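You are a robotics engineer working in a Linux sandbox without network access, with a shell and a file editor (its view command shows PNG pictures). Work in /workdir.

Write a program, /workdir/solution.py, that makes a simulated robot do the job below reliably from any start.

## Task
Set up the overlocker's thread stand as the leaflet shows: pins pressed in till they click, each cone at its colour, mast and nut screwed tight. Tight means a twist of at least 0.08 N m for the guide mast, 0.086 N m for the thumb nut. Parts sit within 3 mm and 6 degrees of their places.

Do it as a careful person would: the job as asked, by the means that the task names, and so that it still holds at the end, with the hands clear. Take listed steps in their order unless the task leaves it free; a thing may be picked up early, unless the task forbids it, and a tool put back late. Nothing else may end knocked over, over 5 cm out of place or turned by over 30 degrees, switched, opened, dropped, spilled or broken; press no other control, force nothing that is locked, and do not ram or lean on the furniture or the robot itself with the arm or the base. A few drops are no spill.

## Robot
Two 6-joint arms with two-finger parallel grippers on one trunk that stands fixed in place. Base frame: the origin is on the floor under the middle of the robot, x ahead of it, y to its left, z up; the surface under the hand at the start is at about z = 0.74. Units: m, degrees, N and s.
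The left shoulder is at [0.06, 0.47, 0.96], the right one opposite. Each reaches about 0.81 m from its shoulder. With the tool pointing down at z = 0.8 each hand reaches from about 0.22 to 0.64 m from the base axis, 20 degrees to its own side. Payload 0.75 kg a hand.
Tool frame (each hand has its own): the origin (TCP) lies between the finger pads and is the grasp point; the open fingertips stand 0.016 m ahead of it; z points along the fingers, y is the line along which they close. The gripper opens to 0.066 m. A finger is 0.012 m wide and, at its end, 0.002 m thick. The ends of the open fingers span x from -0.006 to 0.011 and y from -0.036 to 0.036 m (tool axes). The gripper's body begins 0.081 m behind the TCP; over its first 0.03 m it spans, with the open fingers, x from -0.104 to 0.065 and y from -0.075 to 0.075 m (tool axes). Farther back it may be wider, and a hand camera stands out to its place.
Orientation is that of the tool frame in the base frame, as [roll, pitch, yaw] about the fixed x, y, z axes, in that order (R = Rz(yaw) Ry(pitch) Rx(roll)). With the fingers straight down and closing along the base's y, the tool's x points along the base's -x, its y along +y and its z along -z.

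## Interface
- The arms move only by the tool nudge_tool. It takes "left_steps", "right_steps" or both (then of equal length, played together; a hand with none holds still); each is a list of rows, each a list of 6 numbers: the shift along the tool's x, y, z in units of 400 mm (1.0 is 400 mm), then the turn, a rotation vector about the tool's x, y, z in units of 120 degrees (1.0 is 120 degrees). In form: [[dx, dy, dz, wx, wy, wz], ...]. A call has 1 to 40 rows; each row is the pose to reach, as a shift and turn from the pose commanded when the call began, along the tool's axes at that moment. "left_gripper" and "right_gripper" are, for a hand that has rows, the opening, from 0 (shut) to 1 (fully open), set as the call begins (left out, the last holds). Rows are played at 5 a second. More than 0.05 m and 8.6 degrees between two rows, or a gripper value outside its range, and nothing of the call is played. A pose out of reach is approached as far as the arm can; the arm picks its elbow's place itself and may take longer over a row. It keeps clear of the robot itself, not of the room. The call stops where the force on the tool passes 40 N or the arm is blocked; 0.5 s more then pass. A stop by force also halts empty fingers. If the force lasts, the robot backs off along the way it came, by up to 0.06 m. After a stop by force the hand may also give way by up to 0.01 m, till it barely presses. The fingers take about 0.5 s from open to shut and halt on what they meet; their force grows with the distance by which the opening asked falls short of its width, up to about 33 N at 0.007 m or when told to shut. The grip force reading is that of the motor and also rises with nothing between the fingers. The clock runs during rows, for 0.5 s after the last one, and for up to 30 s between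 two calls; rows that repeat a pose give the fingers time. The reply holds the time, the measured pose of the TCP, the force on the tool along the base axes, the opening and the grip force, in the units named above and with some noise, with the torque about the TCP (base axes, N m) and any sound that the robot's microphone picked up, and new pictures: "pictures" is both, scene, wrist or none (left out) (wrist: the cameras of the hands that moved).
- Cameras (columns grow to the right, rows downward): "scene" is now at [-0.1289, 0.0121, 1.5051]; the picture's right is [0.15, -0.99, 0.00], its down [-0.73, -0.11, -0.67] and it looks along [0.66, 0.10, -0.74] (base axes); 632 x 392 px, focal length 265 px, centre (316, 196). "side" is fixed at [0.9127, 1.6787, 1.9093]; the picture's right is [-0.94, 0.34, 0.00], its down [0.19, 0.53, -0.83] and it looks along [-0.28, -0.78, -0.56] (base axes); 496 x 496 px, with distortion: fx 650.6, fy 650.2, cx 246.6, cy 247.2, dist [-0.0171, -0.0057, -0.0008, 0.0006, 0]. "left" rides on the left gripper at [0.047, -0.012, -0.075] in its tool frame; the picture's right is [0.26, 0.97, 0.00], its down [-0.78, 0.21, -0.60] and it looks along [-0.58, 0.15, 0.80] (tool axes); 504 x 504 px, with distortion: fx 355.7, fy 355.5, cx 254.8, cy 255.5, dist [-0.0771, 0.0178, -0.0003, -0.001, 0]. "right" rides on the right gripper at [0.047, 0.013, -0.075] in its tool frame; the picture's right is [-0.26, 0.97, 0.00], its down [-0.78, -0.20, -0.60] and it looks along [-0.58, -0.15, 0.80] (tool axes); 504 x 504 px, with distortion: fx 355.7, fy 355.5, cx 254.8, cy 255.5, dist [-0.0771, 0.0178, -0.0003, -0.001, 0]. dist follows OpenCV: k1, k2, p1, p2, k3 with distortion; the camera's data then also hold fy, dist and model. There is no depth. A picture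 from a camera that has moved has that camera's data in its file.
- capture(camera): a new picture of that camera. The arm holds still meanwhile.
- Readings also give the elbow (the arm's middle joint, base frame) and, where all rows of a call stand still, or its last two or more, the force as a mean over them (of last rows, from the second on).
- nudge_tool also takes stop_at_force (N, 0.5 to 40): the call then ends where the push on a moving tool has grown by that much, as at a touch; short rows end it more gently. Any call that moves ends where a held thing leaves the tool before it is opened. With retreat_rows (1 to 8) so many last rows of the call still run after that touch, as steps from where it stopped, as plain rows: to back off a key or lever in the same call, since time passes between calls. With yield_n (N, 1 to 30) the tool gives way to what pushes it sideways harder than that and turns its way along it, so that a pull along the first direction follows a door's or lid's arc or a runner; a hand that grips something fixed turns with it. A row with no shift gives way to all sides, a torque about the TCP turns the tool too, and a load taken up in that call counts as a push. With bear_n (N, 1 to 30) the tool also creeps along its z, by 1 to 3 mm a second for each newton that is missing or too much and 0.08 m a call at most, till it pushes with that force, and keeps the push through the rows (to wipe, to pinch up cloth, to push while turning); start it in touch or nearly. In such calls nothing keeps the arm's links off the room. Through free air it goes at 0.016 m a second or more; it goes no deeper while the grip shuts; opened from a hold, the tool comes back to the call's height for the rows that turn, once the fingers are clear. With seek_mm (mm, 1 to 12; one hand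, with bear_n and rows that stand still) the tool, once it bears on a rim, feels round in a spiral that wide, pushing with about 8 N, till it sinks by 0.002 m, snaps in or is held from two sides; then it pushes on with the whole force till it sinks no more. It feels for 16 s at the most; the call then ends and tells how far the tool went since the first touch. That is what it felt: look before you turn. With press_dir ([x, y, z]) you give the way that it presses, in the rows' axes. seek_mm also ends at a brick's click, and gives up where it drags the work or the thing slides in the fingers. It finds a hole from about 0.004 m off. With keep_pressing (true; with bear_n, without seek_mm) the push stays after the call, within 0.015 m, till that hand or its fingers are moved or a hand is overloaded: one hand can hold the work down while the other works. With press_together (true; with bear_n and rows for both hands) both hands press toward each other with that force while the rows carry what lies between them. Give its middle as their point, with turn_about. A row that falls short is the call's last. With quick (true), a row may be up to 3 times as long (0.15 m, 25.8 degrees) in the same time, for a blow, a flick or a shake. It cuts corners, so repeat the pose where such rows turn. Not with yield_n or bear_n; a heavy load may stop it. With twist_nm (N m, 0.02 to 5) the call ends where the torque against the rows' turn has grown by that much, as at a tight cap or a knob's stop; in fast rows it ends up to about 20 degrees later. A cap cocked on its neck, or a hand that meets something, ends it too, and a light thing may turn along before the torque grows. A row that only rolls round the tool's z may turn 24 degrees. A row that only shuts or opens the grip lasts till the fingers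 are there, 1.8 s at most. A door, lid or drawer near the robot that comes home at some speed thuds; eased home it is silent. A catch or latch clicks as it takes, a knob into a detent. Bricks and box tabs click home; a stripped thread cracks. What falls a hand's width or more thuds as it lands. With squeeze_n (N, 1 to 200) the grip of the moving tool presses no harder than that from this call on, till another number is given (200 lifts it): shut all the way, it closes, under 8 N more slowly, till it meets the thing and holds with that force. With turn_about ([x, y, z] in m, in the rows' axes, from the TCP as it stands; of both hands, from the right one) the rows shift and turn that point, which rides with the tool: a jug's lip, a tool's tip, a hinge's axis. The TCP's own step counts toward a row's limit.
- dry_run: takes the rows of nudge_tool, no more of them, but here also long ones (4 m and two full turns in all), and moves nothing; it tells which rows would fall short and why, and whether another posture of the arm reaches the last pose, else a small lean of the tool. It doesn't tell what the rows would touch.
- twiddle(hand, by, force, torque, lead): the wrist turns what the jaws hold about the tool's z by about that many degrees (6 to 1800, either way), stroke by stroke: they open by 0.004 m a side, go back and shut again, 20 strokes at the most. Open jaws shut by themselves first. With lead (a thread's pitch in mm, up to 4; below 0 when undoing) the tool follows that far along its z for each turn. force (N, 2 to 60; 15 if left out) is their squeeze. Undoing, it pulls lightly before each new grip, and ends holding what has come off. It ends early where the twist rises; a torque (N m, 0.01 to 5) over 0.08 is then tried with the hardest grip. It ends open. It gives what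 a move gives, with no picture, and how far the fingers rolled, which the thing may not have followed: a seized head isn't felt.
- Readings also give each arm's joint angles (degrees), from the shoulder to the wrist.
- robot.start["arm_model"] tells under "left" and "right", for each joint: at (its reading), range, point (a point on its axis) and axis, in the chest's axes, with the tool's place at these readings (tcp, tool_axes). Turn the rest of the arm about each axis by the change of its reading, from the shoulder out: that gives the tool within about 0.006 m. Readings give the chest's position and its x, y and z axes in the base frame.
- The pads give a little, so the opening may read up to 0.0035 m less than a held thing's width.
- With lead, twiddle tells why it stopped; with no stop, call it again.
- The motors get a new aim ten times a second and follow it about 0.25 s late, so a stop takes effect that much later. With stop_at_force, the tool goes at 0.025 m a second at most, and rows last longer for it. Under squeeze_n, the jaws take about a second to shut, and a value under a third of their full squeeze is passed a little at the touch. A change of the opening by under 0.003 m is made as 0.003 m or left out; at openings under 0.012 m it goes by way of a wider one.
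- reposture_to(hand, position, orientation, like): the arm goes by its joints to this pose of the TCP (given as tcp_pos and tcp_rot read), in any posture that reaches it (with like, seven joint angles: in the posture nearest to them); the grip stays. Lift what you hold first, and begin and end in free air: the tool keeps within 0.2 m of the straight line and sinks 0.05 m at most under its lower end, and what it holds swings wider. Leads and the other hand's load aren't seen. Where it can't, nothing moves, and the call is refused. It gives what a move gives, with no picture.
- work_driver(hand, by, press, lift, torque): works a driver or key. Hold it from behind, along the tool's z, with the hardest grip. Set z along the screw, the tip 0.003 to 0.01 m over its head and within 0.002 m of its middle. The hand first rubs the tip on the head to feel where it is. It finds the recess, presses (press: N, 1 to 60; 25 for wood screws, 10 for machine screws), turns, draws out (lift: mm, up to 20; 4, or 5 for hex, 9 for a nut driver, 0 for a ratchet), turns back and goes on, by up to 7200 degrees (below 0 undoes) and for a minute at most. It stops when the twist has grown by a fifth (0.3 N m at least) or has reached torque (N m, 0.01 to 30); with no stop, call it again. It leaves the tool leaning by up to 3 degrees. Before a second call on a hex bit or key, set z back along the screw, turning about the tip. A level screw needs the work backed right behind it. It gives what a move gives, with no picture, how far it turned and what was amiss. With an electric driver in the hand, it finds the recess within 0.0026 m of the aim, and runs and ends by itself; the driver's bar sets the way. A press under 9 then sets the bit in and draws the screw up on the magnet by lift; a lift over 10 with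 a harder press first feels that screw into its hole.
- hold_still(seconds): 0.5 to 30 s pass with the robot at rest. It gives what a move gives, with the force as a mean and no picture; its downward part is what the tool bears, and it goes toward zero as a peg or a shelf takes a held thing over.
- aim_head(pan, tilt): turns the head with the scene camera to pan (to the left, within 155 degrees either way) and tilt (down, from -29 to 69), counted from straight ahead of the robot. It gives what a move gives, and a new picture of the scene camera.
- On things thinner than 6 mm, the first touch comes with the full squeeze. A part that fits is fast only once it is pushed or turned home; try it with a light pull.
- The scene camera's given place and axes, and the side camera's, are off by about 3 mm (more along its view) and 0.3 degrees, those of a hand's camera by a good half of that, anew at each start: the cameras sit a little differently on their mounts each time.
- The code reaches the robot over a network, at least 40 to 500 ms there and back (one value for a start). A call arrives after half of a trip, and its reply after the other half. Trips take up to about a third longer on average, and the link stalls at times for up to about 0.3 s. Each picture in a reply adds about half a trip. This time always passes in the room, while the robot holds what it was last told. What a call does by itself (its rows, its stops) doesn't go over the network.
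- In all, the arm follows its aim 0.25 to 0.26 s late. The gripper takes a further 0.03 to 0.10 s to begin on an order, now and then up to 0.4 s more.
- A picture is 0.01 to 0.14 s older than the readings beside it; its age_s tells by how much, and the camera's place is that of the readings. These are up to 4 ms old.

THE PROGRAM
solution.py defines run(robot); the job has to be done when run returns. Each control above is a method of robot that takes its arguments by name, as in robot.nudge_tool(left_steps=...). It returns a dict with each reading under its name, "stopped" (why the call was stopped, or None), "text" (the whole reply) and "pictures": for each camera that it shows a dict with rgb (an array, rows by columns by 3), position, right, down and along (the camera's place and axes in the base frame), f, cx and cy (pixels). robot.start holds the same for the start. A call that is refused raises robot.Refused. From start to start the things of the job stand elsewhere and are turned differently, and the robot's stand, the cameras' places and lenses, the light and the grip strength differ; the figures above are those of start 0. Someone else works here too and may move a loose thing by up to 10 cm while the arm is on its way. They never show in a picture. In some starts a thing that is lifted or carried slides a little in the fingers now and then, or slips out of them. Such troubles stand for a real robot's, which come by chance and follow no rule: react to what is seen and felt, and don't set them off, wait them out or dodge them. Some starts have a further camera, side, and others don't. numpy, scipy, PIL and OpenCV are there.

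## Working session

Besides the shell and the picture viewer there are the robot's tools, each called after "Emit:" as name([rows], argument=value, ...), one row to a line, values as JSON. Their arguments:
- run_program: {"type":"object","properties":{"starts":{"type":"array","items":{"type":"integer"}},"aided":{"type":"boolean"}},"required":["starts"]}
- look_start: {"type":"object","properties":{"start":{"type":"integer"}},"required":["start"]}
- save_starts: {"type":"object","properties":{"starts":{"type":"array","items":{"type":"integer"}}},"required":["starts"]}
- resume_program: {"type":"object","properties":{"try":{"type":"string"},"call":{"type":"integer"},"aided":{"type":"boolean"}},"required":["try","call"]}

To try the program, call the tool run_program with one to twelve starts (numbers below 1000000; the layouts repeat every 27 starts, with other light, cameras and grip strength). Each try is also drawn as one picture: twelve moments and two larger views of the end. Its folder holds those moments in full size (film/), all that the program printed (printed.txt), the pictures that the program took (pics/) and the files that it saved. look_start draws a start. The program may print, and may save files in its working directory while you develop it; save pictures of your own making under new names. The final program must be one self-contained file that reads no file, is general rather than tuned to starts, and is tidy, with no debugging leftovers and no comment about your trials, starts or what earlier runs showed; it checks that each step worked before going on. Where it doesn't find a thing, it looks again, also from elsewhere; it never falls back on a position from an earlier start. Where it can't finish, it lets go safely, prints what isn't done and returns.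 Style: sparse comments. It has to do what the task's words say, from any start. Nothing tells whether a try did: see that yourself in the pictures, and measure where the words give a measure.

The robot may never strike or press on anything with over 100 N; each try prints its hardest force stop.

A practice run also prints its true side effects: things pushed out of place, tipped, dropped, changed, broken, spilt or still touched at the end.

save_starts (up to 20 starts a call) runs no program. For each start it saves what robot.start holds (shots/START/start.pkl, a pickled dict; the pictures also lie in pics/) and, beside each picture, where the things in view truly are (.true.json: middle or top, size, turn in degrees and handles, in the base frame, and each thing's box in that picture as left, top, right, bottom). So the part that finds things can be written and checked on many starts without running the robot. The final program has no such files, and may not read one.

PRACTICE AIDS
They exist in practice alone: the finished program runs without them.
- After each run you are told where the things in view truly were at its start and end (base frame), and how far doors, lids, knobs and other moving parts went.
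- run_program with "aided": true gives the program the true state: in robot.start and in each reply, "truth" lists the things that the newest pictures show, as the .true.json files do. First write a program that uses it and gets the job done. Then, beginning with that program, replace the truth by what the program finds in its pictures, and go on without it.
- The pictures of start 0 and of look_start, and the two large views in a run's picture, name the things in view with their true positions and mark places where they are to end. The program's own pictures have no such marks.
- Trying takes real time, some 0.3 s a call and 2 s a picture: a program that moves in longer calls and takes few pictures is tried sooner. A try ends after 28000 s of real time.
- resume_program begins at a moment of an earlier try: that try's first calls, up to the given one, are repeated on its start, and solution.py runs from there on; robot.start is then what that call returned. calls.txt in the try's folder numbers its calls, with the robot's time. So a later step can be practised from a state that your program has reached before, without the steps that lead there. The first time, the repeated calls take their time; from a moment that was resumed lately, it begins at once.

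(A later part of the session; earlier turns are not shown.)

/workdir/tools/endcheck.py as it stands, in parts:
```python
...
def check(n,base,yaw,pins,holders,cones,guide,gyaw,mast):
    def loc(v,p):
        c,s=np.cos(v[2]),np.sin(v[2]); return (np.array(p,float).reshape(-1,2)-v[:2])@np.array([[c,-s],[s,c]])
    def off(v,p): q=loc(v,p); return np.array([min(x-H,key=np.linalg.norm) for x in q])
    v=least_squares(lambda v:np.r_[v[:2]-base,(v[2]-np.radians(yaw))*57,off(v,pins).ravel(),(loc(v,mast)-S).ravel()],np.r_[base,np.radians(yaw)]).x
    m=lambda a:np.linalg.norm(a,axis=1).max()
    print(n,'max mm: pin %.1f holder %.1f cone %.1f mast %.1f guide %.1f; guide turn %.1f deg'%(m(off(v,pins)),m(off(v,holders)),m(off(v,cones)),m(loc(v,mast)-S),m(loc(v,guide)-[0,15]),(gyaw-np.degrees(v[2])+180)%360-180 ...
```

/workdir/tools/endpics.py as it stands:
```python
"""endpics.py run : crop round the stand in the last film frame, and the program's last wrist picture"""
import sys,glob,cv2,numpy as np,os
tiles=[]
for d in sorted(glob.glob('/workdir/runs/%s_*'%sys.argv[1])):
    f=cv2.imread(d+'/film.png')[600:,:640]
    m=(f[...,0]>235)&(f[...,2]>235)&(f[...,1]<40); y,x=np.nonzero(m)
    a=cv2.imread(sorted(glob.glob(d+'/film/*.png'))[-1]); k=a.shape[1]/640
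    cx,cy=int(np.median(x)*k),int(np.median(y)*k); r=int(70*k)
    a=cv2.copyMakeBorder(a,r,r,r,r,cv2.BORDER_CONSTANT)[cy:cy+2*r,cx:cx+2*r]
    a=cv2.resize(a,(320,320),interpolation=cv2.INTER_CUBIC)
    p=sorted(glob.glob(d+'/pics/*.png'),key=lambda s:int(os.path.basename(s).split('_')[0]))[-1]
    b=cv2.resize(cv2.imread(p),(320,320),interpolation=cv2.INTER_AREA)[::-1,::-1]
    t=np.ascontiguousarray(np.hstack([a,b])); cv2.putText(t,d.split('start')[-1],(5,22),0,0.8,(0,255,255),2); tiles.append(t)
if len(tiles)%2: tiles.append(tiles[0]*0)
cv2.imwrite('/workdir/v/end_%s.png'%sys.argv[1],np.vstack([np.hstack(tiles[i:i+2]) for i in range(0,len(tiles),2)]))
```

Emit:
run_program(starts=[132,133,134,135,136,137,138,139])

```text
start 132: the program ran to its end; ended at 2638 s after 1073 calls; force stops 0; side effects: none; picture: runs/084_start132/film.png
truly, at the start (base frame, m): stand base middle [0.49, 0.103, 0.756], turned -93.0 degrees; cone holder middle [0.65, 0.036, 0.757], turned -62.0 degrees; overlock cone middle [0.679, -0.223, 0.792], turned -53.0 degrees; cone holder middle [0.356, 0.088, 0.757], turned -172.0 degrees; overlock cone middle [0.406, -0.14, 0.792], turned -16.0 degrees; cone holder middle [0.367, 0.2, 0.757], turned -103.0 degrees; overlock cone middle [0.462, -0.286, 0.792], turned 5.0 degrees; cone holder middle [0.559, -0.326, 0.757], turned 80.0 degrees; overlock cone middle [0.634, -0.094, 0.792], turned 120.0 degrees; thread guide middle [0.47, 0.454, 0.758], turned -74.0 degrees; spool pin middle [0.652, 0.447, 0.791], turned -97.0 degrees; spool pin middle [0.647, 0.407, 0.791], turned -97.0 degrees; spool pin middle [0.642, 0.368, 0.791], turned -97.0 degrees; spool pin middle [0.637, 0.328, 0.791], turned -97.0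 degrees; guide mast middle [0.631, 0.28, 0.858], turned -97.0 degrees; thumb nut middle [0.367, -0.232, 0.75], turned -125.0 degrees
truly, at the end (base frame, m): stand base middle [0.396, 0.147, 0.756], turned -69.0 degrees; cone holder middle [0.419, 0.04, 0.775], turned 0.0 degrees; overlock cone middle [0.343, 0.242, 0.814], turned -104.0 degrees; cone holder middle [0.368, 0.174, 0.775], turned -71.0 degrees; overlock cone middle [0.368, 0.175, 0.814], turned 127.0 degrees; cone holder middle [0.394, 0.108, 0.775], turned -39.0 degrees; overlock cone middle [0.394, 0.109, 0.814], turned 172.0 degrees; cone holder middle [0.343, 0.242, 0.775], turned -47.0 degrees; overlock cone middle [0.419, 0.041, 0.814], turned 150.0 degrees; thread guide middle [0.41, 0.153, 0.964], turned -70.0 degrees; spool pin middle [0.419, 0.04, 0.789], turned -135.0 degrees; spool pin middle [0.394, 0.108, 0.789], turned -97.0 degrees; spool pin middle [0.342, 0.242, 0.789], turned 123.0 degrees; spool pin middle [0.368, 0.175, 0.789], turned -160.0 degrees; guide mast middle [0.435, 0.162, 0.87], turned -141.0 degrees; thumb nut middle [0.435, 0.162, 0.98], turned -75.0 degrees
Trying to put cone 1 of 4 in its place: the yellow cone is not where it was.

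start 133: the program ran to its end; ended at 2206 s after 991 calls; force stops 0; side effects: none; picture: runs/084_start133/film.png
truly, at the start (base frame, m): stand base middle [0.37, 0.131, 0.756], turned -92.0 degrees; cone holder middle [0.216, 0.343, 0.757], turned 134.0 degrees; overlock cone middle [0.471, -0.226, 0.792], turned -124.0 degrees; cone holder middle [0.514, 0.205, 0.757], turned 18.0 degrees; overlock cone middle [0.425, -0.119, 0.792], turned -96.0 degrees; cone holder middle [0.236, 0.143, 0.757], turned 143.0 degrees; overlock cone middle [0.335, -0.295, 0.792], turned -170.0 degrees; cone holder middle [0.251, -0.028, 0.757], turned -85.0 degrees; overlock cone middle [0.55, -0.108, 0.792], turned 133.0 degrees; thread guide middle [0.343, 0.437, 0.758], turned -87.0 degrees; spool pin middle [0.522, 0.546, 0.791], turned -100.0 degrees; spool pin middle [0.515, 0.506, 0.791], turned -100.0 degrees; spool pin middle [0.508, 0.467, 0.791], turned -100.0 degrees; spool pin middle [0.502, 0.427, 0.791], turned -100.0 degrees; guide mast middle [0.494, 0.38, 0.858], turned -100.0 degrees; thumb nut middle [0.252, -0.131, 0.75], turned 57.0 degrees
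truly, at the end (base frame, m): stand base middle [0.37, 0.131, 0.756], turned -92.0 degrees; cone holder middle [0.35, 0.024, 0.775], turned -53.0 degrees; overlock cone middle [0.356, 0.239, 0.814], turned 62.0 degrees; cone holder middle [0.355, 0.168, 0.775], turned 68.0 degrees; overlock cone middle [0.356, 0.167, 0.814], turned 17.0 degrees; cone holder middle [0.357, 0.239, 0.775], turned -69.0 degrees; overlock cone middle [0.353, 0.096, 0.814], turned -10.0 degrees; cone holder middle [0.353, 0.096, 0.775], turned 2.0 degrees; overlock cone middle [0.351, 0.025, 0.814], turned 161.0 degrees; thread guide middle [0.385, 0.131, 0.964], turned -92.0 degrees; spool pin middle [0.355, 0.167, 0.789], turned 173.0 degrees; spool pin middle [0.353, 0.095, 0.789], turned -163.0 degrees; spool pin middle [0.357, 0.239, 0.789], turned -136.0 degrees; spool pin middle [0.35, 0.023, 0.789], turned -129.0 degrees; guide mast middle [0.412, 0.13, 0.87], turned 84.0 degrees; thumb nut middle [0.412, 0.13, 0.98], turned 145.0 degrees
Trying to put cone 1 of 4 in its place: the yellow cone has slipped out of the fingers.

start 134: the program ran to its end; ended at 2194 s after 972 calls; force stops 0; side effects: none; picture: runs/084_start134/film.png
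truly, at the start (base frame, m): stand base middle [0.491, 0.017, 0.756], turned -15.0 degrees; cone holder middle [0.317, 0.261, 0.757], turned -169.0 degrees; overlock cone middle [0.592, -0.349, 0.792], turned 66.0 degrees; cone holder middle [0.266, 0.028, 0.757], turned 33.0 degrees; overlock cone middle [0.348, -0.257, 0.792], turned -71.0 degrees; cone holder middle [0.273, -0.123, 0.757], turned 81.0 degrees; overlock cone middle [0.416, -0.381, 0.792], turned 15.0 degrees; cone holder middle [0.465, -0.166, 0.757], turned 88.0 degrees; overlock cone middle [0.577, -0.15, 0.792], turned -102.0 degrees; thread guide middle [0.443, 0.319, 0.758], turned -81.0 degrees; spool pin middle [0.564, 0.363, 0.791], turned -76.0 degrees; spool pin middle [0.573, 0.324, 0.791], turned -76.0 degrees; spool pin middle [0.583, 0.285, 0.791], turned -76.0 degrees; spool pin middle [0.592, 0.246, 0.791], turned -76.0 degrees; guide mast middle [0.604, 0.2, 0.858], turned -76.0 degrees; thumb nut middle [0.255, -0.258, 0.75], turned -168.0 degrees
truly, at the end (base frame, m): stand base middle [0.416, 0.093, 0.756], turned -1.0 degrees; cone holder middle [0.381, 0.078, 0.775], turned 34.0 degrees; overlock cone middle [0.308, 0.078, 0.814], turned 112.0 degrees; cone holder middle [0.524, 0.076, 0.775], turned -32.0 degrees; overlock cone middle [0.381, 0.078, 0.814], turned -180.0 degrees; cone holder middle [0.453, 0.077, 0.775], turned -39.0 degrees; overlock cone middle [0.453, 0.078, 0.814], turned -64.0 degrees; cone holder middle [0.308, 0.078, 0.775], turned 87.0 degrees; overlock cone middle [0.524, 0.076, 0.814], turned 14.0 degrees; thread guide middle [0.416, 0.108, 0.964], turned 0.0 degrees; spool pin middle [0.308, 0.078, 0.789], turned -96.0 degrees; spool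 pin middle [0.38, 0.078, 0.789], turned -87.0 degrees; spool pin middle [0.452, 0.077, 0.789], turned -43.0 degrees; spool pin middle [0.524, 0.076, 0.789], turned -173.0 degrees; guide mast middle [0.417, 0.135, 0.87], turned -76.0 degrees; thumb nut middle [0.417, 0.135, 0.98], turned 11.0 degrees

start 135: the program ran to its end; ended at 2488 s after 1018 calls; force stops 0; side effects: none; picture: runs/084_start135/film.png
truly, at the start (base frame, m): stand base middle [0.416, 0.091, 0.756], turned -89.0 degrees; cone holder middle [0.255, 0.361, 0.757], turned 75.0 degrees; overlock cone middle [0.638, -0.231, 0.792], turned 67.0 degrees; cone holder middle [0.59, 0.125, 0.757], turned -62.0 degrees; overlock cone middle [0.37, -0.193, 0.792], turned -140.0 degrees; cone holder middle [0.271, 0.171, 0.757], turned -123.0 degrees; overlock cone middle [0.393, -0.352, 0.792], turned 162.0 degrees; cone holder middle [0.264, -0.054, 0.757], turned 76.0 degrees; overlock cone middle [0.516, -0.202, 0.792], turned 60.0 degrees; thread guide middle [0.368, 0.443, 0.753], turned -85.0 degrees; spool pin middle [0.52, 0.47, 0.791], turned -62.0 degrees; spool pin middle [0.539, 0.435, 0.791], turned -62.0 degrees; spool pin middle [0.557, 0.399, 0.791], turned -62.0 degrees; spool pin middle [0.576, 0.364, 0.791], turned -62.0 degrees; guide mast middle [0.598, 0.322, 0.858], turned -62.0 degrees; thumb nut middle [0.274, -0.198, 0.75], turned 167.0 degrees
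truly, at the end (base frame, m): stand base middle [0.378, 0.13, 0.756], turned -79.0 degrees; cone holder middle [0.382, 0.021, 0.775], turned -106.0 degrees; overlock cone middle [0.342, 0.233, 0.814], turned 155.0 degrees; cone holder middle [0.342, 0.233, 0.775], turned 172.0 degrees; overlock cone middle [0.355, 0.161, 0.814], turned -1.0 degrees; cone holder middle [0.369, 0.091, 0.775], turned -118.0 degrees; overlock cone middle [0.369, 0.091, 0.814], turned -16.0 degrees; cone holder middle [0.355, 0.162, 0.775], turned -161.0 degrees; overlock cone middle [0.383, 0.021, 0.814], turned 83.0 degrees; thread guide middle [0.393, 0.133, 0.964], turned -79.0 degrees; spool pin middle [0.342, 0.233, 0.789], turned 167.0 degrees; spool pin middle [0.355, 0.162, 0.789], turned -132.0 degrees; spool pin middle [0.369, 0.092, 0.789], turned -76.0 degrees; spool pin middle [0.383, 0.021, 0.789], turned -89.0 degrees; guide mast middle [0.419, 0.138, 0.87], turned -93.0 degrees; thumb nut middle [0.419, 0.138, 0.98], turned -136.0 degrees
Trying to put cone 1 of 4 in its place: the yellow cone is not where it was.

start 136: the program ran to its end; ended at 2691 s after 1067 calls; force stops 0; side effects: none; picture: runs/084_start136/film.png
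truly, at the start (base frame, m): stand base middle [0.428, -0.122, 0.756], turned -91.0 degrees; cone holder middle [0.574, -0.199, 0.757], turned 100.0 degrees; overlock cone middle [0.531, -0.491, 0.792], turned -144.0 degrees; cone holder middle [0.284, -0.03, 0.757], turned -166.0 degrees; overlock cone middle [0.455, -0.369, 0.792], turned -57.0 degrees; cone holder middle [0.302, -0.125, 0.757], turned 108.0 degrees; overlock cone middle [0.383, -0.548, 0.792], turned 65.0 degrees; cone holder middle [0.308, -0.402, 0.757], turned -150.0 degrees; overlock cone middle [0.62, -0.362, 0.792], turned 145.0 degrees; thread guide middle [0.289, 0.304, 0.746], turned 85.0 degrees; spool pin middle [0.582, 0.167, 0.791], turned -89.0 degrees; spool pin middle [0.583, 0.127, 0.791], turned -89.0 degrees; spool pin middle [0.584, 0.087, 0.791], turned -89.0 degrees; spool pin middle [0.585, 0.047, 0.791], turned -89.0 degrees; guide mast middle [0.586, -0.001, 0.858], turned -89.0 degrees; thumb nut middle [0.32, -0.251, 0.75], turned 74.0 degrees
truly, at the end (base frame, m): stand base middle [0.292, -0.071, 0.756], turned -64.0 degrees; cone holder middle [0.294, -0.11, 0.775], turned 84.0 degrees; overlock cone middle [0.231, 0.019, 0.814], turned -35.0 degrees; cone holder middle [0.326, -0.175, 0.775], turned -118.0 degrees; overlock cone middle [0.261, -0.045, 0.814], turned -133.0 degrees; cone holder middle [0.23, 0.019, 0.775], turned 56.0 degrees; overlock cone middle [0.294, -0.11, 0.814], turned -177.0 degrees; cone holder middle [0.261, -0.046, 0.775], turned -78.0 degrees; overlock cone middle [0.325, -0.176, 0.814], turned 122.0 degrees; thread guide middle [0.306, -0.064, 0.964], turned -64.0 degrees; spool pin middle [0.23, 0.019, 0.789], turned -112.0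 degrees; spool pin middle [0.262, -0.046, 0.789], turned -122.0 degrees; spool pin middle [0.294, -0.11, 0.789], turned -105.0 degrees; spool pin middle [0.326, -0.175, 0.79], turned -117.0 degrees; guide mast middle [0.33, -0.052, 0.87], turned -8.0 degrees; thumb nut middle [0.33, -0.052, 0.98], turned -43.0 degrees
Trying to put cone 3 of 4 in its place: the blue cone has slipped out of the fingers.

start 137: the program ran to its end; ended at 2526 s after 1019 calls; force stops 0; side effects: none; picture: runs/084_start137/film.png
truly, at the start (base frame, m): stand base middle [0.546, 0.117, 0.756], turned 1.0 degrees; cone holder middle [0.309, 0.183, 0.757], turned -66.0 degrees; overlock cone middle [0.557, -0.254, 0.792], turned -2.0 degrees; cone holder middle [0.302, 0.294, 0.757], turned -120.0 degrees; overlock cone middle [0.452, -0.088, 0.792], turned -154.0 degrees; cone holder middle [0.317, 0.048, 0.757], turned -85.0 degrees; overlock cone middle [0.404, -0.2, 0.792], turned -122.0 degrees; cone holder middle [0.359, -0.068, 0.757], turned -152.0 degrees; overlock cone middle [0.574, -0.112, 0.792], turned 113.0 degrees; thread guide middle [0.43, 0.435, 0.758], turned -79.0 degrees; spool pin middle [0.629, 0.417, 0.791], turned -81.0 degrees; spool pin middle [0.635, 0.378, 0.791], turned -81.0 degrees; spool pin middle [0.642, 0.338, 0.791], turned -81.0 degrees; spool pin middle [0.648, 0.299, 0.791], turned -81.0 degrees; guide mast middle [0.656, 0.252, 0.858], turned -81.0 degrees; thumb nut middle [0.31, -0.205, 0.75], turned 143.0 degrees
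truly, at the end (base frame, m): stand base middle [0.439, 0.103, 0.756], turned 18.0 degrees; cone holder middle [0.341, 0.056, 0.775], turned -73.0 degrees; overlock cone middle [0.34, 0.056, 0.814], turned 40.0 degrees; cone holder middle [0.41, 0.077, 0.775], turned 84.0 degrees; overlock cone middle [0.409, 0.077, 0.814], turned -64.0 degrees; cone holder middle [0.547, 0.121, 0.775], turned -62.0 degrees; overlock cone middle [0.478, 0.098, 0.814], turned 134.0 degrees; cone holder middle [0.478, 0.099, 0.775], turned -51.0 degrees; overlock cone middle [0.547, 0.12, 0.814], turned 96.0 degrees; thread guide middle [0.434, 0.118, 0.964], turned 18.0 degrees; spool pin middle [0.478, 0.099, 0.789], turned -139.0 degrees; spool pin middle [0.409, 0.077, 0.789], turned -68.0 degrees; spool pin middle [0.34, 0.056, 0.79], turned -103.0 degrees; spool pin middle [0.546, 0.121, 0.789], turned -150.0 degrees; guide mast middle [0.426, 0.143, 0.87], turned -125.0 degrees; thumb nut middle [0.426, 0.143, 0.98], turned -160.0 degrees
Trying to put holder 2 of 4 in its place: the holder is not where it was.

start 138: the program ran to its end; ended at 2627 s after 1014 calls; force stops 0; side effects: none; picture: runs/084_start138/film.png
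truly, at the start (base frame, m): stand base middle [0.539, -0.063, 0.756], turned 9.0 degrees; cone holder middle [0.326, 0.114, 0.757], turned -89.0 degrees; overlock cone middle [0.589, -0.354, 0.792], turned 111.0 degrees; cone holder middle [0.324, -0.019, 0.757], turned -161.0 degrees; overlock cone middle [0.448, -0.266, 0.792], turned 163.0 degrees; cone holder middle [0.329, -0.159, 0.757], turned 95.0 degrees; overlock cone middle [0.44, -0.416, 0.792], turned -177.0 degrees; cone holder middle [0.325, -0.258, 0.757], turned -11.0 degrees; overlock cone middle [0.59, -0.254, 0.792], turned -53.0 degrees; thread guide middle [0.463, 0.215, 0.76], turned -68.0 degrees; spool pin middle [0.61, 0.282, 0.791], turned -85.0 degrees; spool pin middle [0.613, 0.242, 0.791], turned -85.0 degrees; spool pin middle [0.617, 0.202, 0.791], turned -85.0 degrees; spool pin middle [0.62, 0.163, 0.791], turned -85.0 degrees; guide mast middle [0.625, 0.115, 0.858], turned -85.0 degrees; thumb nut middle [0.349, -0.462, 0.75], turned -126.0 degrees
truly, at the end (base frame, m): stand base middle [0.415, -0.074, 0.756], turned 40.0 degrees; cone holder middle [0.508, -0.016, 0.775], turned 143.0 degrees; overlock cone middle [0.343, -0.156, 0.814], turned 114.0 degrees; cone holder middle [0.398, -0.109, 0.775], turned -74.0 degrees; overlock cone middle [0.398, -0.108, 0.814], turned 177.0 degrees; cone holder middle [0.453, -0.063, 0.775], turned 158.0 degrees; overlock cone middle [0.453, -0.062, 0.814], turned 166.0 degrees; cone holder middle [0.343, -0.155, 0.775], turned -68.0 degrees; overlock cone middle [0.508, -0.017, 0.814], turned 68.0 degrees; thread guide middle [0.405, -0.062, 0.964], turned 40.0 degrees; spool pin middle [0.398, -0.109, 0.789], turned -27.0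 degrees; spool pin middle [0.342, -0.156, 0.789], turned -53.0 degrees; spool pin middle [0.508, -0.017, 0.789], turned -128.0 degrees; spool pin middle [0.453, -0.063, 0.789], turned 167.0 degrees; guide mast middle [0.388, -0.042, 0.87], turned -69.0 degrees; thumb nut middle [0.388, -0.042, 0.98], turned -163.0 degrees
Trying to put cone 4 of 4 in its place: the yellow cone is not where it was.

start 139: the program ran to its end; ended at 2448 s after 983 calls; force stops 0; side effects: none; picture: runs/084_start139/film.png
truly, at the start (base frame, m): stand base middle [0.461, 0.079, 0.756], turned -92.0 degrees; cone holder middle [0.261, 0.267, 0.757], turned -80.0 degrees; overlock cone middle [0.492, -0.275, 0.792], turned 64.0 degrees; cone holder middle [0.592, 0.192, 0.757], turned -89.0 degrees; overlock cone middle [0.313, -0.109, 0.792], turned -146.0 degrees; cone holder middle [0.24, 0.174, 0.757], turned 133.0 degrees; overlock cone middle [0.374, -0.347, 0.792], turned 134.0 degrees; cone holder middle [0.316, 0.005, 0.757], turned 166.0 degrees; overlock cone middle [0.425, -0.133, 0.792], turned -61.0 degrees; thread guide middle [0.381, 0.402, 0.758], turned -88.0 degrees; spool pin middle [0.529, 0.451, 0.791], turned -97.0 degrees; spool pin middle [0.525, 0.412, 0.791], turned -97.0 degrees; spool pin middle [0.52, 0.372, 0.791], turned -97.0 degrees; spool pin middle [0.515, 0.332, 0.791], turned -97.0 degrees; guide mast middle [0.51, 0.285, 0.858], turned -97.0 degrees; thumb nut middle [0.365, -0.217, 0.75], turned 124.0 degrees
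truly, at the end (base frame, m): stand base middle [0.367, 0.097, 0.756], turned -74.0 degrees; cone holder middle [0.381, -0.011, 0.775], turned 84.0 degrees; overlock cone middle [0.322, 0.197, 0.814], turned 26.0 degrees; cone holder middle [0.361, 0.059, 0.775], turned -52.0 degrees; overlock cone middle [0.342, 0.126, 0.814], turned -170.0 degrees; overlock cone middle [0.362, 0.059, 0.814], turned 61.0 degrees; overlock cone middle [0.38, -0.012, 0.814], turned -74.0 degrees; thread guide middle [0.382, 0.101, 0.964], turned -74.0 degrees; spool pin middle [0.322, 0.197, 0.79], turned -153.0 degrees; spool pin middle [0.381, -0.011, 0.789], turned -165.0 degrees; spool pin middle [0.361, 0.058, 0.789], turned -134.0 degrees; spool pin middle [0.342, 0.127, 0.789], turned 167.0 degrees; guide mast middle [0.407, 0.108, 0.87], turned -123.0 degrees; thumb nut middle [0.407, 0.108, 0.98], turned -46.0 degrees; guide rest middle [0.374, 0.402, 0.746], turned -88.0 degrees; pin block middle [0.518, 0.364, 0.754], turned -96.0 degrees
Trying to put cone 1 of 4 in its place: the yellow cone is not where it was.
```

```bash
cd /workdir; md5sum solution.py bak/final_084.py; cat tools/endcheck.py; for s in 132 133 134 135 136 137 138 139; do echo "== $s"; cat runs/084_start$s/printed.txt | cut -c1-160; done; python3 tools/endpics.py 084
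```

```text
18a955b2f205dad2260916796931105f  solution.py
18a955b2f205dad2260916796931105f  bak/final_084.py
"""end places (as told after a run) against the seats; base pose fitted to the told base, pins and mast"""
import numpy as np, sys
from scipy.optimize import least_squares
H=np.array([[x,-16.] for x in(-108,-36,36,108)]); S=np.array([0,42.])
def check(n,base,yaw,pins,holders,cones,guide,gyaw,mast):
    def loc(v,p):
        c,s=np.cos(v[2]),np.sin(v[2]); return (np.array(p,float).reshape(-1,2)-v[:2])@np.array([[c,-s],[s,c]])
    def off(v,p): q=loc(v,p); return np.array([min(x-H,key=np.linalg.norm) for x in q])
    v=least_squares(lambda v:np.r_[v[:2]-base,(v[2]-np.radians(yaw))*57,off(v,pins).ravel(),(loc(v,mast)-S).ravel()],np.r_[base,np.radians(yaw)]).x
    m=lambda a:np.linalg.norm(a,axis=1).max()
    print(n,'max mm: pin %.1f holder %.1f cone %.1f mast %.1f guide %.1f; guide turn %.1f deg'%(m(off(v,pins)),m(off(v,holders)),m(off(v,cones)),m(loc(v,mast)-S),m(loc(v,guide)-[0,15]),(gyaw-np.degrees(v[2])+180)%360-180))
== 132
Trying to put cone 1 of 4 in its place: the yellow cone is not where it was.
== 133
Trying to put cone 1 of 4 in its place: the yellow cone has slipped out of the fingers.
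== 134
== 135
Trying to put cone 1 of 4 in its place: the yellow cone is not where it was.
== 136
Trying to put cone 3 of 4 in its place: the blue cone has slipped out of the fingers.
== 137
Trying to put holder 2 of 4 in its place: the holder is not where it was.
== 138
Trying to put cone 4 of 4 in its place: the yellow cone is not where it was.
== 139
Trying to put cone 1 of 4 in its place: the yellow cone is not where it was.
```

```bash
cd /workdir && cat > /tmp/c84.py <<'E'
import sys; sys.path.insert(0,'tools')
from endcheck import check
check(132,(396,147),-69,[(419,40),(394,108),(342,242),(368,175)],[(419,40),(368,174),(394,108),(343,242)],[(343,242),(368,175),(394,109),(419,41)],(410,153),-70,(435,162))
check(133,(370,131),-92,[(355,167),(353,95),(357,239),(350,23)],[(350,24),(355,168),(357,239),(353,96)],[(356,239),(356,167),(353,96),(351,25)],(385,131),-92,(412,130))
check(134,(416,93),-1,[(308,78),(380,78),(452,77),(524,76)],[(381,78),(524,76),(453,77),(308,78)],[(308,78),(381,78),(453,78),(524,76)],(416,108),0,(417,135))
check(135,(378,130),-79,[(342,233),(355,162),(369,92),(383,21)],[(382,21),(342,233),(369,91),(355,162)],[(342,233),(355,161),(369,91),(383,21)],(393,133),-79,(419,138))
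check(136,(292,-71),-64,[(230,19),(262,-46),(294,-110),(326,-175)],[(294,-110),(326,-175),(230,19),(261,-46)],[(231,19),(261,-45),(294,-110),(325,-176)],(306,-64),-64,(330,-52))
check(137,(439,103),18,[(478,99),(409,77),(340,56),(546,121)],[(341,56),(410,77),(547,121),(478,99)],[(340,56),(409,77),(478,98),(547,120)],(434,118),18,(426,143))
check(138,(415,-74),40,[(398,-109),(342,-156),(508,-17),(453,-63)],[(508,-16),(398,-109),(453,-63),(343,-155)],[(343,-156),(398,-108),(453,-62),(508,-17)],(405,-62),40,(388,-42))
check(139,(367,97),-74,[(322,197),(381,-11),(361,58),(342,127)],[(381,-11),(361,59)],[(322,197),(342,126),(362,59),(380,-12)],(382,101),-74,(407,108))
E
python3 /tmp/c84.py; for s in 132 133 134 135 136 137 138 139; do echo "$s: $(wc -l < runs/084_start$s/calls.txt) $(grep -c -i click runs/084_start$s/calls.txt)"; done; ls runs/084_start132 | head
```

```text
132 max mm: pin 0.5 holder 0.9 cone 1.4 mast 0.0 guide 0.7; guide turn -0.9 deg
133 max mm: pin 0.6 holder 0.9 cone 1.8 mast 0.6 guide 0.8; guide turn -0.2 deg
134 max mm: pin 0.4 holder 1.1 cone 1.6 mast 0.4 guide 0.4; guide turn 0.6 deg
135 max mm: pin 0.5 holder 0.8 cone 1.4 mast 0.2 guide 0.4; guide turn 0.0 deg
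136 max mm: pin 0.3 holder 1.0 cone 1.5 mast 0.3 guide 0.3; guide turn -0.3 deg
137 max mm: pin 0.7 holder 1.0 cone 1.0 mast 0.4 guide 0.4; guide turn 0.4 deg
138 max mm: pin 0.6 holder 0.9 cone 1.4 mast 0.2 guide 0.6; guide turn 0.0 deg
139 max mm: pin 0.4 holder 1.0 cone 1.3 mast 0.5 guide 0.7; guide turn 0.2 deg
132: 1073 0
133: 991 0
134: 972 0
135: 1018 0
136: 1067 0
137: 1019 0
138: 1014 0
139: 983 0
calls.txt
film
film.png
pics
printed.txt
solution.py
```

View /workdir/v/end_084.png

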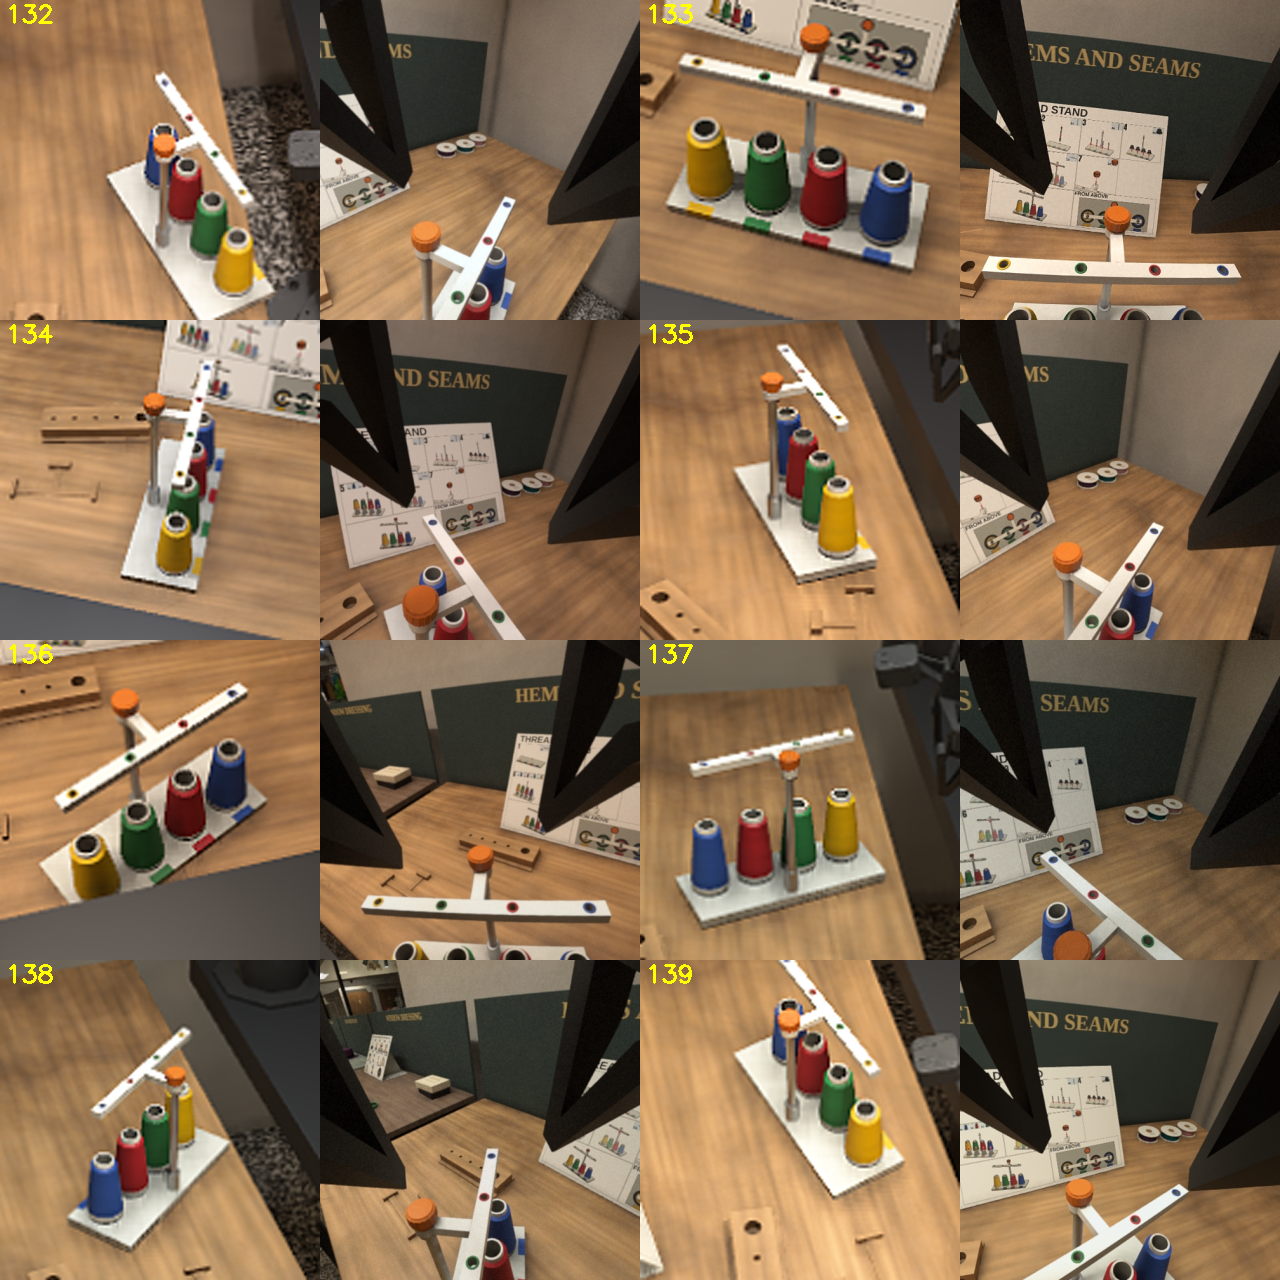

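Emit:
run_program(starts=[140,141,142,143,144,145,146,147])

```text
start 140: the program ran to its end; ended at 2491 s after 1048 calls; force stops 0; side effects: none; picture: runs/085_start140/film.png
truly, at the start (base frame, m): stand base middle [0.388, 0.072, 0.756], turned -88.0 degrees; cone holder middle [0.268, 0.082, 0.757], turned -63.0 degrees; overlock cone middle [0.557, -0.255, 0.792], turned -1.0 degrees; cone holder middle [0.584, 0.199, 0.757], turned -125.0 degrees; overlock cone middle [0.45, -0.157, 0.792], turned -113.0 degrees; cone holder middle [0.606, 0.061, 0.757], turned 112.0 degrees; overlock cone middle [0.424, -0.323, 0.792], turned -116.0 degrees; cone holder middle [0.252, -0.219, 0.757], turned -178.0 degrees; overlock cone middle [0.584, -0.043, 0.792], turned 28.0 degrees; thread guide middle [0.308, 0.374, 0.746], turned -98.0 degrees; spool pin middle [0.528, 0.482, 0.791], turned -85.0 degrees; spool pin middle [0.532, 0.442, 0.791], turned -85.0 degrees; spool pin middle [0.536, 0.402, 0.791], turned -85.0 degrees; spool pin middle [0.54, 0.363, 0.791], turned -85.0 degrees; guide mast middle [0.544, 0.315, 0.858], turned -85.0 degrees; thumb nut middle [0.28, -0.098, 0.75], turned 85.0 degrees
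truly, at the end (base frame, m): stand base middle [0.367, 0.119, 0.756], turned -79.0 degrees; cone holder middle [0.358, 0.08, 0.775], turned -46.0 degrees; overlock cone middle [0.331, 0.22, 0.814], turned 53.0 degrees; cone holder middle [0.344, 0.15, 0.775], turned -57.0 degrees; overlock cone middle [0.343, 0.15, 0.814], turned -14.0 degrees; cone holder middle [0.331, 0.221, 0.775], turned -1.0 degrees; overlock cone middle [0.359, 0.081, 0.814], turned -15.0 degrees; cone holder middle [0.373, 0.01, 0.775], turned -64.0 degrees; overlock cone middle [0.373, 0.01, 0.814], turned 34.0 degrees; thread guide middle [0.382, 0.121, 0.964], turned -78.0 degrees; spool pin middle [0.33, 0.221, 0.789], turned 162.0 degrees; spool pin middle [0.345, 0.151, 0.789], turned -147.0 degrees; spool pin middle [0.373, 0.009, 0.789], turned -90.0 degrees; spool pin middle [0.359, 0.08, 0.79], turned -106.0 degrees; guide mast middle [0.408, 0.127, 0.87], turned -114.0 degrees; thumb nut middle [0.408, 0.127, 0.98], turned 111.0 degrees

start 141: the program ran to its end; ended at 2509 s after 1069 calls; force stops 0; side effects: none; picture: runs/085_start141/film.png
truly, at the start (base frame, m): stand base middle [0.418, -0.093, 0.756], turned -93.0 degrees; cone holder middle [0.286, 0.068, 0.757], turned 18.0 degrees; overlock cone middle [0.547, -0.411, 0.792], turned 78.0 degrees; cone holder middle [0.577, 0.029, 0.757], turned 54.0 degrees; overlock cone middle [0.484, -0.299, 0.792], turned 171.0 degrees; cone holder middle [0.299, -0.287, 0.757], turned 4.0 degrees; overlock cone middle [0.375, -0.428, 0.792], turned -81.0 degrees; cone holder middle [0.59, -0.19, 0.757], turned 14.0 degrees; overlock cone middle [0.572, -0.271, 0.792], turned 93.0 degrees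; thread guide middle [0.318, 0.318, 0.752], turned 37.0 degrees; spool pin middle [0.573, 0.359, 0.791], turned -102.0 degrees; spool pin middle [0.565, 0.32, 0.791], turned -102.0 degrees; spool pin middle [0.556, 0.281, 0.791], turned -102.0 degrees; spool pin middle [0.548, 0.241, 0.791], turned -102.0 degrees; guide mast middle [0.538, 0.195, 0.858], turned -102.0 degrees; thumb nut middle [0.249, -0.118, 0.75], turned 84.0 degrees
truly, at the end (base frame, m): stand base middle [0.351, 0.053, 0.756], turned -48.0 degrees; cone holder middle [0.315, 0.069, 0.775], turned 113.0 degrees; overlock cone middle [0.268, 0.123, 0.814], turned -127.0 degrees; cone holder middle [0.268, 0.123, 0.775], turned -43.0 degrees; overlock cone middle [0.315, 0.069, 0.814], turned -129.0 degrees; cone holder middle [0.364, 0.015, 0.775], turned 67.0 degrees; overlock cone middle [0.363, 0.015, 0.814], turned 39.0 degrees; cone holder middle [0.411, -0.039, 0.775], turned -179.0 degrees; overlock cone middle [0.411, -0.038, 0.814], turned 142.0 degrees; thread guide middle [0.362, 0.063, 0.964], turned -49.0 degrees; spool pin middle [0.363, 0.015, 0.789], turned -110.0 degrees; spool pin middle [0.268, 0.123, 0.789], turned -55.0 degrees; spool pin middle [0.411, -0.039, 0.789], turned -119.0 degrees; spool pin middle [0.315, 0.069, 0.789], turned -18.0 degrees; guide mast middle [0.383, 0.081, 0.87], turned -115.0 degrees; thumb nut middle [0.383, 0.081, 0.98], turned 97.0 degrees

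start 142: the program ran to its end; ended at 2371 s after 957 calls; force stops 0; side effects: none; picture: runs/085_start142/film.png
truly, at the start (base frame, m): stand base middle [0.439, -0.045, 0.756], turned -91.0 degrees; cone holder middle [0.592, 0.091, 0.757], turned -34.0 degrees; overlock cone middle [0.518, -0.355, 0.792], turned -103.0 degrees; cone holder middle [0.556, -0.071, 0.757], turned 52.0 degrees; overlock cone middle [0.348, -0.258, 0.792], turned 42.0 degrees; cone holder middle [0.283, -0.033, 0.757], turned 71.0 degrees; overlock cone middle [0.436, -0.406, 0.792], turned -97.0 degrees; cone holder middle [0.321, -0.379, 0.757], turned -174.0 degrees; overlock cone middle [0.595, -0.187, 0.792], turned 95.0 degrees; thread guide middle [0.317, 0.351, 0.75], turned 130.0 degrees; spool pin middle [0.516, 0.366, 0.791], turned -66.0 degrees; spool pin middle [0.533, 0.329, 0.791], turned -66.0 degrees; spool pin middle [0.549, 0.293, 0.791], turned -66.0 degrees; spool pin middle [0.565, 0.256, 0.791], turned -66.0 degrees; guide mast middle [0.585, 0.212, 0.858], turned -66.0 degrees; thumb nut middle [0.246, -0.271, 0.75], turned 147.0 degrees
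truly, at the end (base frame, m): stand base middle [0.336, 0.069, 0.756], turned -63.0 degrees; cone holder middle [0.305, 0.094, 0.775], turned 26.0 degrees; overlock cone middle [0.274, 0.159, 0.814], turned -153.0 degrees; cone holder middle [0.338, 0.029, 0.775], turned 62.0 degrees; overlock cone middle [0.305, 0.095, 0.814], turned -180.0 degrees; cone holder middle [0.273, 0.159, 0.775], turned 46.0 degrees; overlock cone middle [0.338, 0.03, 0.814], turned -134.0 degrees; cone holder middle [0.37, -0.034, 0.775], turned -94.0 degrees; overlock cone middle [0.371, -0.034, 0.814], turned 121.0 degrees; thread guide middle [0.349, 0.076, 0.964], turned -63.0 degrees; spool pin middle [0.273, 0.159, 0.789], turned -108.0 degrees; spool pin middle [0.305, 0.094, 0.789], turned -3.0 degrees; spool pin middle [0.337, 0.03, 0.79], turned -60.0 degrees; spool pin middle [0.37, -0.035, 0.789], turned -72.0 degrees; guide mast middle [0.373, 0.088, 0.87], turned -69.0 degrees; thumb nut middle [0.373, 0.088, 0.98], turned 40.0 degrees

start 143: the program ran to its end; ended at 2844 s after 1173 calls; force stops 0; side effects: none; picture: runs/085_start143/film.png
truly, at the start (base frame, m): stand base middle [0.466, -0.127, 0.756], turned -91.0 degrees; cone holder middle [0.32, -0.276, 0.757], turned -33.0 degrees; overlock cone middle [0.664, -0.453, 0.792], turned -147.0 degrees; cone holder middle [0.336, -0.108, 0.757], turned -7.0 degrees; overlock cone middle [0.414, -0.373, 0.792], turned -174.0 degrees; cone holder middle [0.624, -0.09, 0.757], turned 25.0 degrees; overlock cone middle [0.457, -0.528, 0.792], turned 124.0 degrees; cone holder middle [0.621, -0.26, 0.757], turned 147.0 degrees; overlock cone middle [0.546, -0.405, 0.792], turned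 -118.0 degrees; thread guide middle [0.451, 0.268, 0.752], turned -76.0 degrees; spool pin middle [0.623, 0.291, 0.791], turned -90.0 degrees; spool pin middle [0.623, 0.251, 0.791], turned -90.0 degrees; spool pin middle [0.623, 0.211, 0.791], turned -90.0 degrees; spool pin middle [0.623, 0.171, 0.791], turned -90.0 degrees; guide mast middle [0.624, 0.123, 0.858], turned -90.0 degrees; thumb nut middle [0.339, -0.404, 0.75], turned -140.0 degrees
truly, at the end (base frame, m): stand base middle [0.4, 0.075, 0.756], turned -47.0 degrees; cone holder middle [0.412, 0.038, 0.775], turned -87.0 degrees; overlock cone middle [0.314, 0.141, 0.814], turned -97.0 degrees; cone holder middle [0.363, 0.09, 0.775], turned 138.0 degrees; overlock cone middle [0.363, 0.089, 0.814], turned 125.0 degrees; cone holder middle [0.462, -0.015, 0.775], turned 73.0 degrees; overlock cone middle [0.413, 0.038, 0.814], turned 78.0 degrees; cone holder middle [0.314, 0.142, 0.775], turned -151.0 degrees; overlock cone middle [0.462, -0.015, 0.814], turned -65.0 degrees; thread guide middle [0.411, 0.086, 0.964], turned -47.0 degrees; spool pin middle [0.314, 0.143, 0.79], turned -88.0 degrees; spool pin middle [0.413, 0.038, 0.789], turned -76.0 degrees; spool pin middle [0.462, -0.015, 0.791], turned -101.0 degrees; spool pin middle [0.363, 0.09, 0.789], turned -51.0 degrees; guide mast middle [0.43, 0.104, 0.87], turned -40.0 degrees; thumb nut middle [0.43, 0.104, 0.98], turned 115.0 degrees
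Trying to bring the base into reach: the holder is not where it was.

start 144: the program ran to its end; ended at 2821 s after 1133 calls; force stops 0; side effects: none; picture: runs/085_start144/film.png
truly, at the start (base frame, m): stand base middle [0.542, 0.031, 0.756], turned -83.0 degrees; cone holder middle [0.347, 0.198, 0.757], turned -145.0 degrees; overlock cone middle [0.697, -0.257, 0.792], turned 100.0 degrees; cone holder middle [0.344, 0.0, 0.757], turned -110.0 degrees; overlock cone middle [0.47, -0.213, 0.792], turned -68.0 degrees; cone holder middle [0.386, -0.101, 0.757], turned 59.0 degrees; overlock cone middle [0.4, -0.37, 0.792], turned -133.0 degrees; cone holder middle [0.363, -0.232, 0.757], turned 156.0 degrees; overlock cone middle [0.588, -0.268, 0.792], turned -177.0 degrees; thread guide middle [0.323, 0.386, 0.746], turned 98.0 degrees; spool pin middle [0.654, 0.437, 0.791], turned -102.0 degrees; spool pin middle [0.646, 0.398, 0.791], turned -102.0 degrees; spool pin middle [0.637, 0.359, 0.791], turned -102.0 degrees; spool pin middle [0.629, 0.319, 0.791], turned -102.0 degrees; guide mast middle [0.619, 0.273, 0.858], turned -102.0 degrees; thumb nut middle [0.306, -0.111, 0.75], turned -54.0 degrees
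truly, at the end (base frame, m): stand base middle [0.393, 0.083, 0.756], turned -54.0 degrees; cone holder middle [0.359, 0.103, 0.775], turned -54.0 degrees; overlock cone middle [0.317, 0.162, 0.814], turned 94.0 degrees; cone holder middle [0.401, 0.046, 0.775], turned -24.0 degrees; overlock cone middle [0.359, 0.103, 0.814], turned 50.0 degrees; cone holder middle [0.317, 0.161, 0.775], turned 175.0 degrees; overlock cone middle [0.401, 0.046, 0.814], turned 54.0 degrees; cone holder middle [0.443, -0.014, 0.775], turned -138.0 degrees; overlock cone middle [0.444, -0.013, 0.814], turned -131.0 degrees; thread guide middle [0.406, 0.093, 0.964], turned -54.0 degrees; spool pin middle [0.443, -0.013, 0.789], turned -124.0 degrees; spool pin middle [0.401, 0.045, 0.789], turned -112.0 degrees; spool pin middle [0.317, 0.162, 0.79], turned -97.0 degrees; spool pin middle [0.359, 0.103, 0.789], turned -155.0 degrees; guide mast middle [0.427, 0.108, 0.87], turned -108.0 degrees; thumb nut middle [0.427, 0.108, 0.98], turned 39.0 degrees
Trying to put holder 3 of 4 in its place: the holder is not where it was.

start 145: the program ran to its end; ended at 2394 s after 991 calls; force stops 0; side effects: none; picture: runs/085_start145/film.png
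truly, at the start (base frame, m): stand base middle [0.541, -0.009, 0.756], turned 68.0 degrees; cone holder middle [0.33, 0.243, 0.757], turned -134.0 degrees; overlock cone middle [0.687, -0.324, 0.792], turned 54.0 degrees; cone holder middle [0.371, 0.136, 0.757], turned 94.0 degrees; overlock cone middle [0.428, -0.237, 0.792], turned -50.0 degrees; cone holder middle [0.348, -0.002, 0.757], turned -115.0 degrees; overlock cone middle [0.512, -0.342, 0.792], turned -32.0 degrees; cone holder middle [0.354, -0.128, 0.757], turned 49.0 degrees; overlock cone middle [0.555, -0.24, 0.792], turned 149.0 degrees; thread guide middle [0.413, 0.485, 0.748], turned -43.0 degrees; spool pin middle [0.65, 0.449, 0.791], turned -109.0 degrees; spool pin middle [0.637, 0.411, 0.791], turned -109.0 degrees; spool pin middle [0.624, 0.373, 0.791], turned -109.0 degrees; spool pin middle [0.611, 0.336, 0.791], turned -109.0 degrees; guide mast middle [0.595, 0.29, 0.858], turned -109.0 degrees; thumb nut middle [0.342, -0.211, 0.75], turned -140.0 degrees
truly, at the end (base frame, m): stand base middle [0.445, 0.087, 0.756], turned 48.0 degrees; cone holder middle [0.481, 0.103, 0.775], turned -49.0 degrees; overlock cone middle [0.386, -0.004, 0.814], turned 91.0 degrees; cone holder middle [0.433, 0.049, 0.775], turned 23.0 degrees; overlock cone middle [0.433, 0.05, 0.814], turned 95.0 degrees; cone holder middle [0.385, -0.003, 0.775], turned -126.0 degrees; overlock cone middle [0.48, 0.104, 0.814], turned -66.0 degrees; cone holder middle [0.528, 0.158, 0.775], turned 14.0 degrees; overlock cone middle [0.529, 0.158, 0.814], turned -177.0 degrees; thread guide middle [0.433, 0.098, 0.964], turned 48.0 degrees; spool pin middle [0.385, -0.004, 0.789], turned -144.0 degrees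; spool pin middle [0.529, 0.158, 0.789], turned -153.0 degrees; spool pin middle [0.481, 0.104, 0.789], turned 133.0 degrees; spool pin middle [0.433, 0.05, 0.789], turned -109.0 degrees; guide mast middle [0.413, 0.115, 0.87], turned -136.0 degrees; thumb nut middle [0.413, 0.115, 0.98], turned -115.0 degrees

start 146: the program ran to its end; ended at 2417 s after 996 calls; force stops 0; side effects: none; picture: runs/085_start146/film.png
truly, at the start (base frame, m): stand base middle [0.487, -0.054, 0.756], turned -59.0 degrees; cone holder middle [0.282, 0.112, 0.757], turned 36.0 degrees; overlock cone middle [0.486, -0.335, 0.792], turned 128.0 degrees; cone holder middle [0.27, -0.013, 0.757], turned 134.0 degrees; overlock cone middle [0.4, -0.3, 0.792], turned -90.0 degrees; cone holder middle [0.305, -0.124, 0.757], turned -30.0 degrees; overlock cone middle [0.386, -0.476, 0.792], turned -64.0 degrees; cone holder middle [0.288, -0.228, 0.757], turned -60.0 degrees; overlock cone middle [0.616, -0.339, 0.792], turned -73.0 degrees; thread guide middle [0.275, 0.305, 0.746], turned -92.0 degrees; spool pin middle [0.576, 0.346, 0.791], turned -113.0 degrees; spool pin middle [0.561, 0.31, 0.791], turned -113.0 degrees; spool pin middle [0.545, 0.273, 0.791], turned -113.0 degrees; spool pin middle [0.529, 0.236, 0.791], turned -113.0 degrees; guide mast middle [0.51, 0.192, 0.858], turned -113.0 degrees; thumb nut middle [0.39, -0.382, 0.75], turned 155.0 degrees
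truly, at the end (base frame, m): stand base middle [0.364, 0.051, 0.756], turned -33.0 degrees; cone holder middle [0.265, 0.096, 0.775], turned 4.0 degrees; overlock cone middle [0.265, 0.097, 0.814], turned 119.0 degrees; cone holder middle [0.325, 0.057, 0.775], turned 79.0 degrees; overlock cone middle [0.325, 0.057, 0.814], turned 44.0 degrees; cone holder middle [0.386, 0.019, 0.775], turned -87.0 degrees; overlock cone middle [0.387, 0.019, 0.814], turned -146.0 degrees; cone holder middle [0.447, -0.02, 0.775], turned -127.0 degrees; overlock cone middle [0.446, -0.019, 0.814], turned -6.0 degrees; thread guide middle [0.372, 0.064, 0.964], turned -33.0 degrees; spool pin middle [0.446, -0.021, 0.789], turned -13.0 degrees; spool pin middle [0.325, 0.057, 0.79], turned -109.0 degrees; spool pin middle [0.265, 0.096, 0.789], turned -175.0 degrees; spool pin middle [0.386, 0.018, 0.789], turned -55.0 degrees; guide mast middle [0.387, 0.087, 0.87], turned -133.0 degrees; thumb nut middle [0.387, 0.087, 0.98], turned 62.0 degrees

start 147: the program ran to its end; ended at 2473 s after 1079 calls; force stops 0; side effects: none; picture: runs/085_start147/film.png
truly, at the start (base frame, m): stand base middle [0.457, 0.004, 0.756], turned -88.0 degrees; cone holder middle [0.597, -0.088, 0.757], turned 97.0 degrees; overlock cone middle [0.634, -0.341, 0.792], turned 76.0 degrees; cone holder middle [0.31, -0.025, 0.757], turned -128.0 degrees; overlock cone middle [0.434, -0.208, 0.792], turned -113.0 degrees; cone holder middle [0.339, -0.185, 0.757], turned -101.0 degrees; overlock cone middle [0.443, -0.367, 0.792], turned -41.0 degrees; cone holder middle [0.336, 0.169, 0.757], turned 98.0 degrees; overlock cone middle [0.581, -0.205, 0.792],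 turned 162.0 degrees; thread guide middle [0.394, 0.371, 0.75], turned 141.0 degrees; spool pin middle [0.635, 0.385, 0.791], turned -106.0 degrees; spool pin middle [0.624, 0.346, 0.791], turned -106.0 degrees; spool pin middle [0.613, 0.308, 0.791], turned -106.0 degrees; spool pin middle [0.602, 0.269, 0.791], turned -106.0 degrees; guide mast middle [0.589, 0.223, 0.858], turned -106.0 degrees; thumb nut middle [0.386, -0.282, 0.75], turned -45.0 degrees
truly, at the end (base frame, m): stand base middle [0.366, 0.086, 0.756], turned -66.0 degrees; cone holder middle [0.396, -0.019, 0.775], turned -137.0 degrees; overlock cone middle [0.307, 0.179, 0.814], turned 69.0 degrees; cone holder middle [0.366, 0.046, 0.775], turned -98.0 degrees; overlock cone middle [0.336, 0.111, 0.814], turned -83.0 degrees; cone holder middle [0.307, 0.178, 0.775], turned -119.0 degrees; overlock cone middle [0.366, 0.046, 0.814], turned 112.0 degrees; cone holder middle [0.336, 0.112, 0.775], turned -122.0 degrees; overlock cone middle [0.396, -0.018, 0.814], turned -169.0 degrees; thread guide middle [0.38, 0.092, 0.964], turned -65.0 degrees; spool pin middle [0.307, 0.178, 0.789], turned 109.0 degrees; spool pin middle [0.366, 0.046, 0.789], turned -120.0 degrees; spool pin middle [0.395, -0.019, 0.79], turned -107.0 degrees; spool pin middle [0.336, 0.112, 0.79], turned -153.0 degrees; guide mast middle [0.404, 0.103, 0.87], turned -135.0 degrees; thumb nut middle [0.404, 0.103, 0.98], turned 121.0 degrees
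Trying to put cone 1 of 4 in its place: the yellow cone is not where it was.
```

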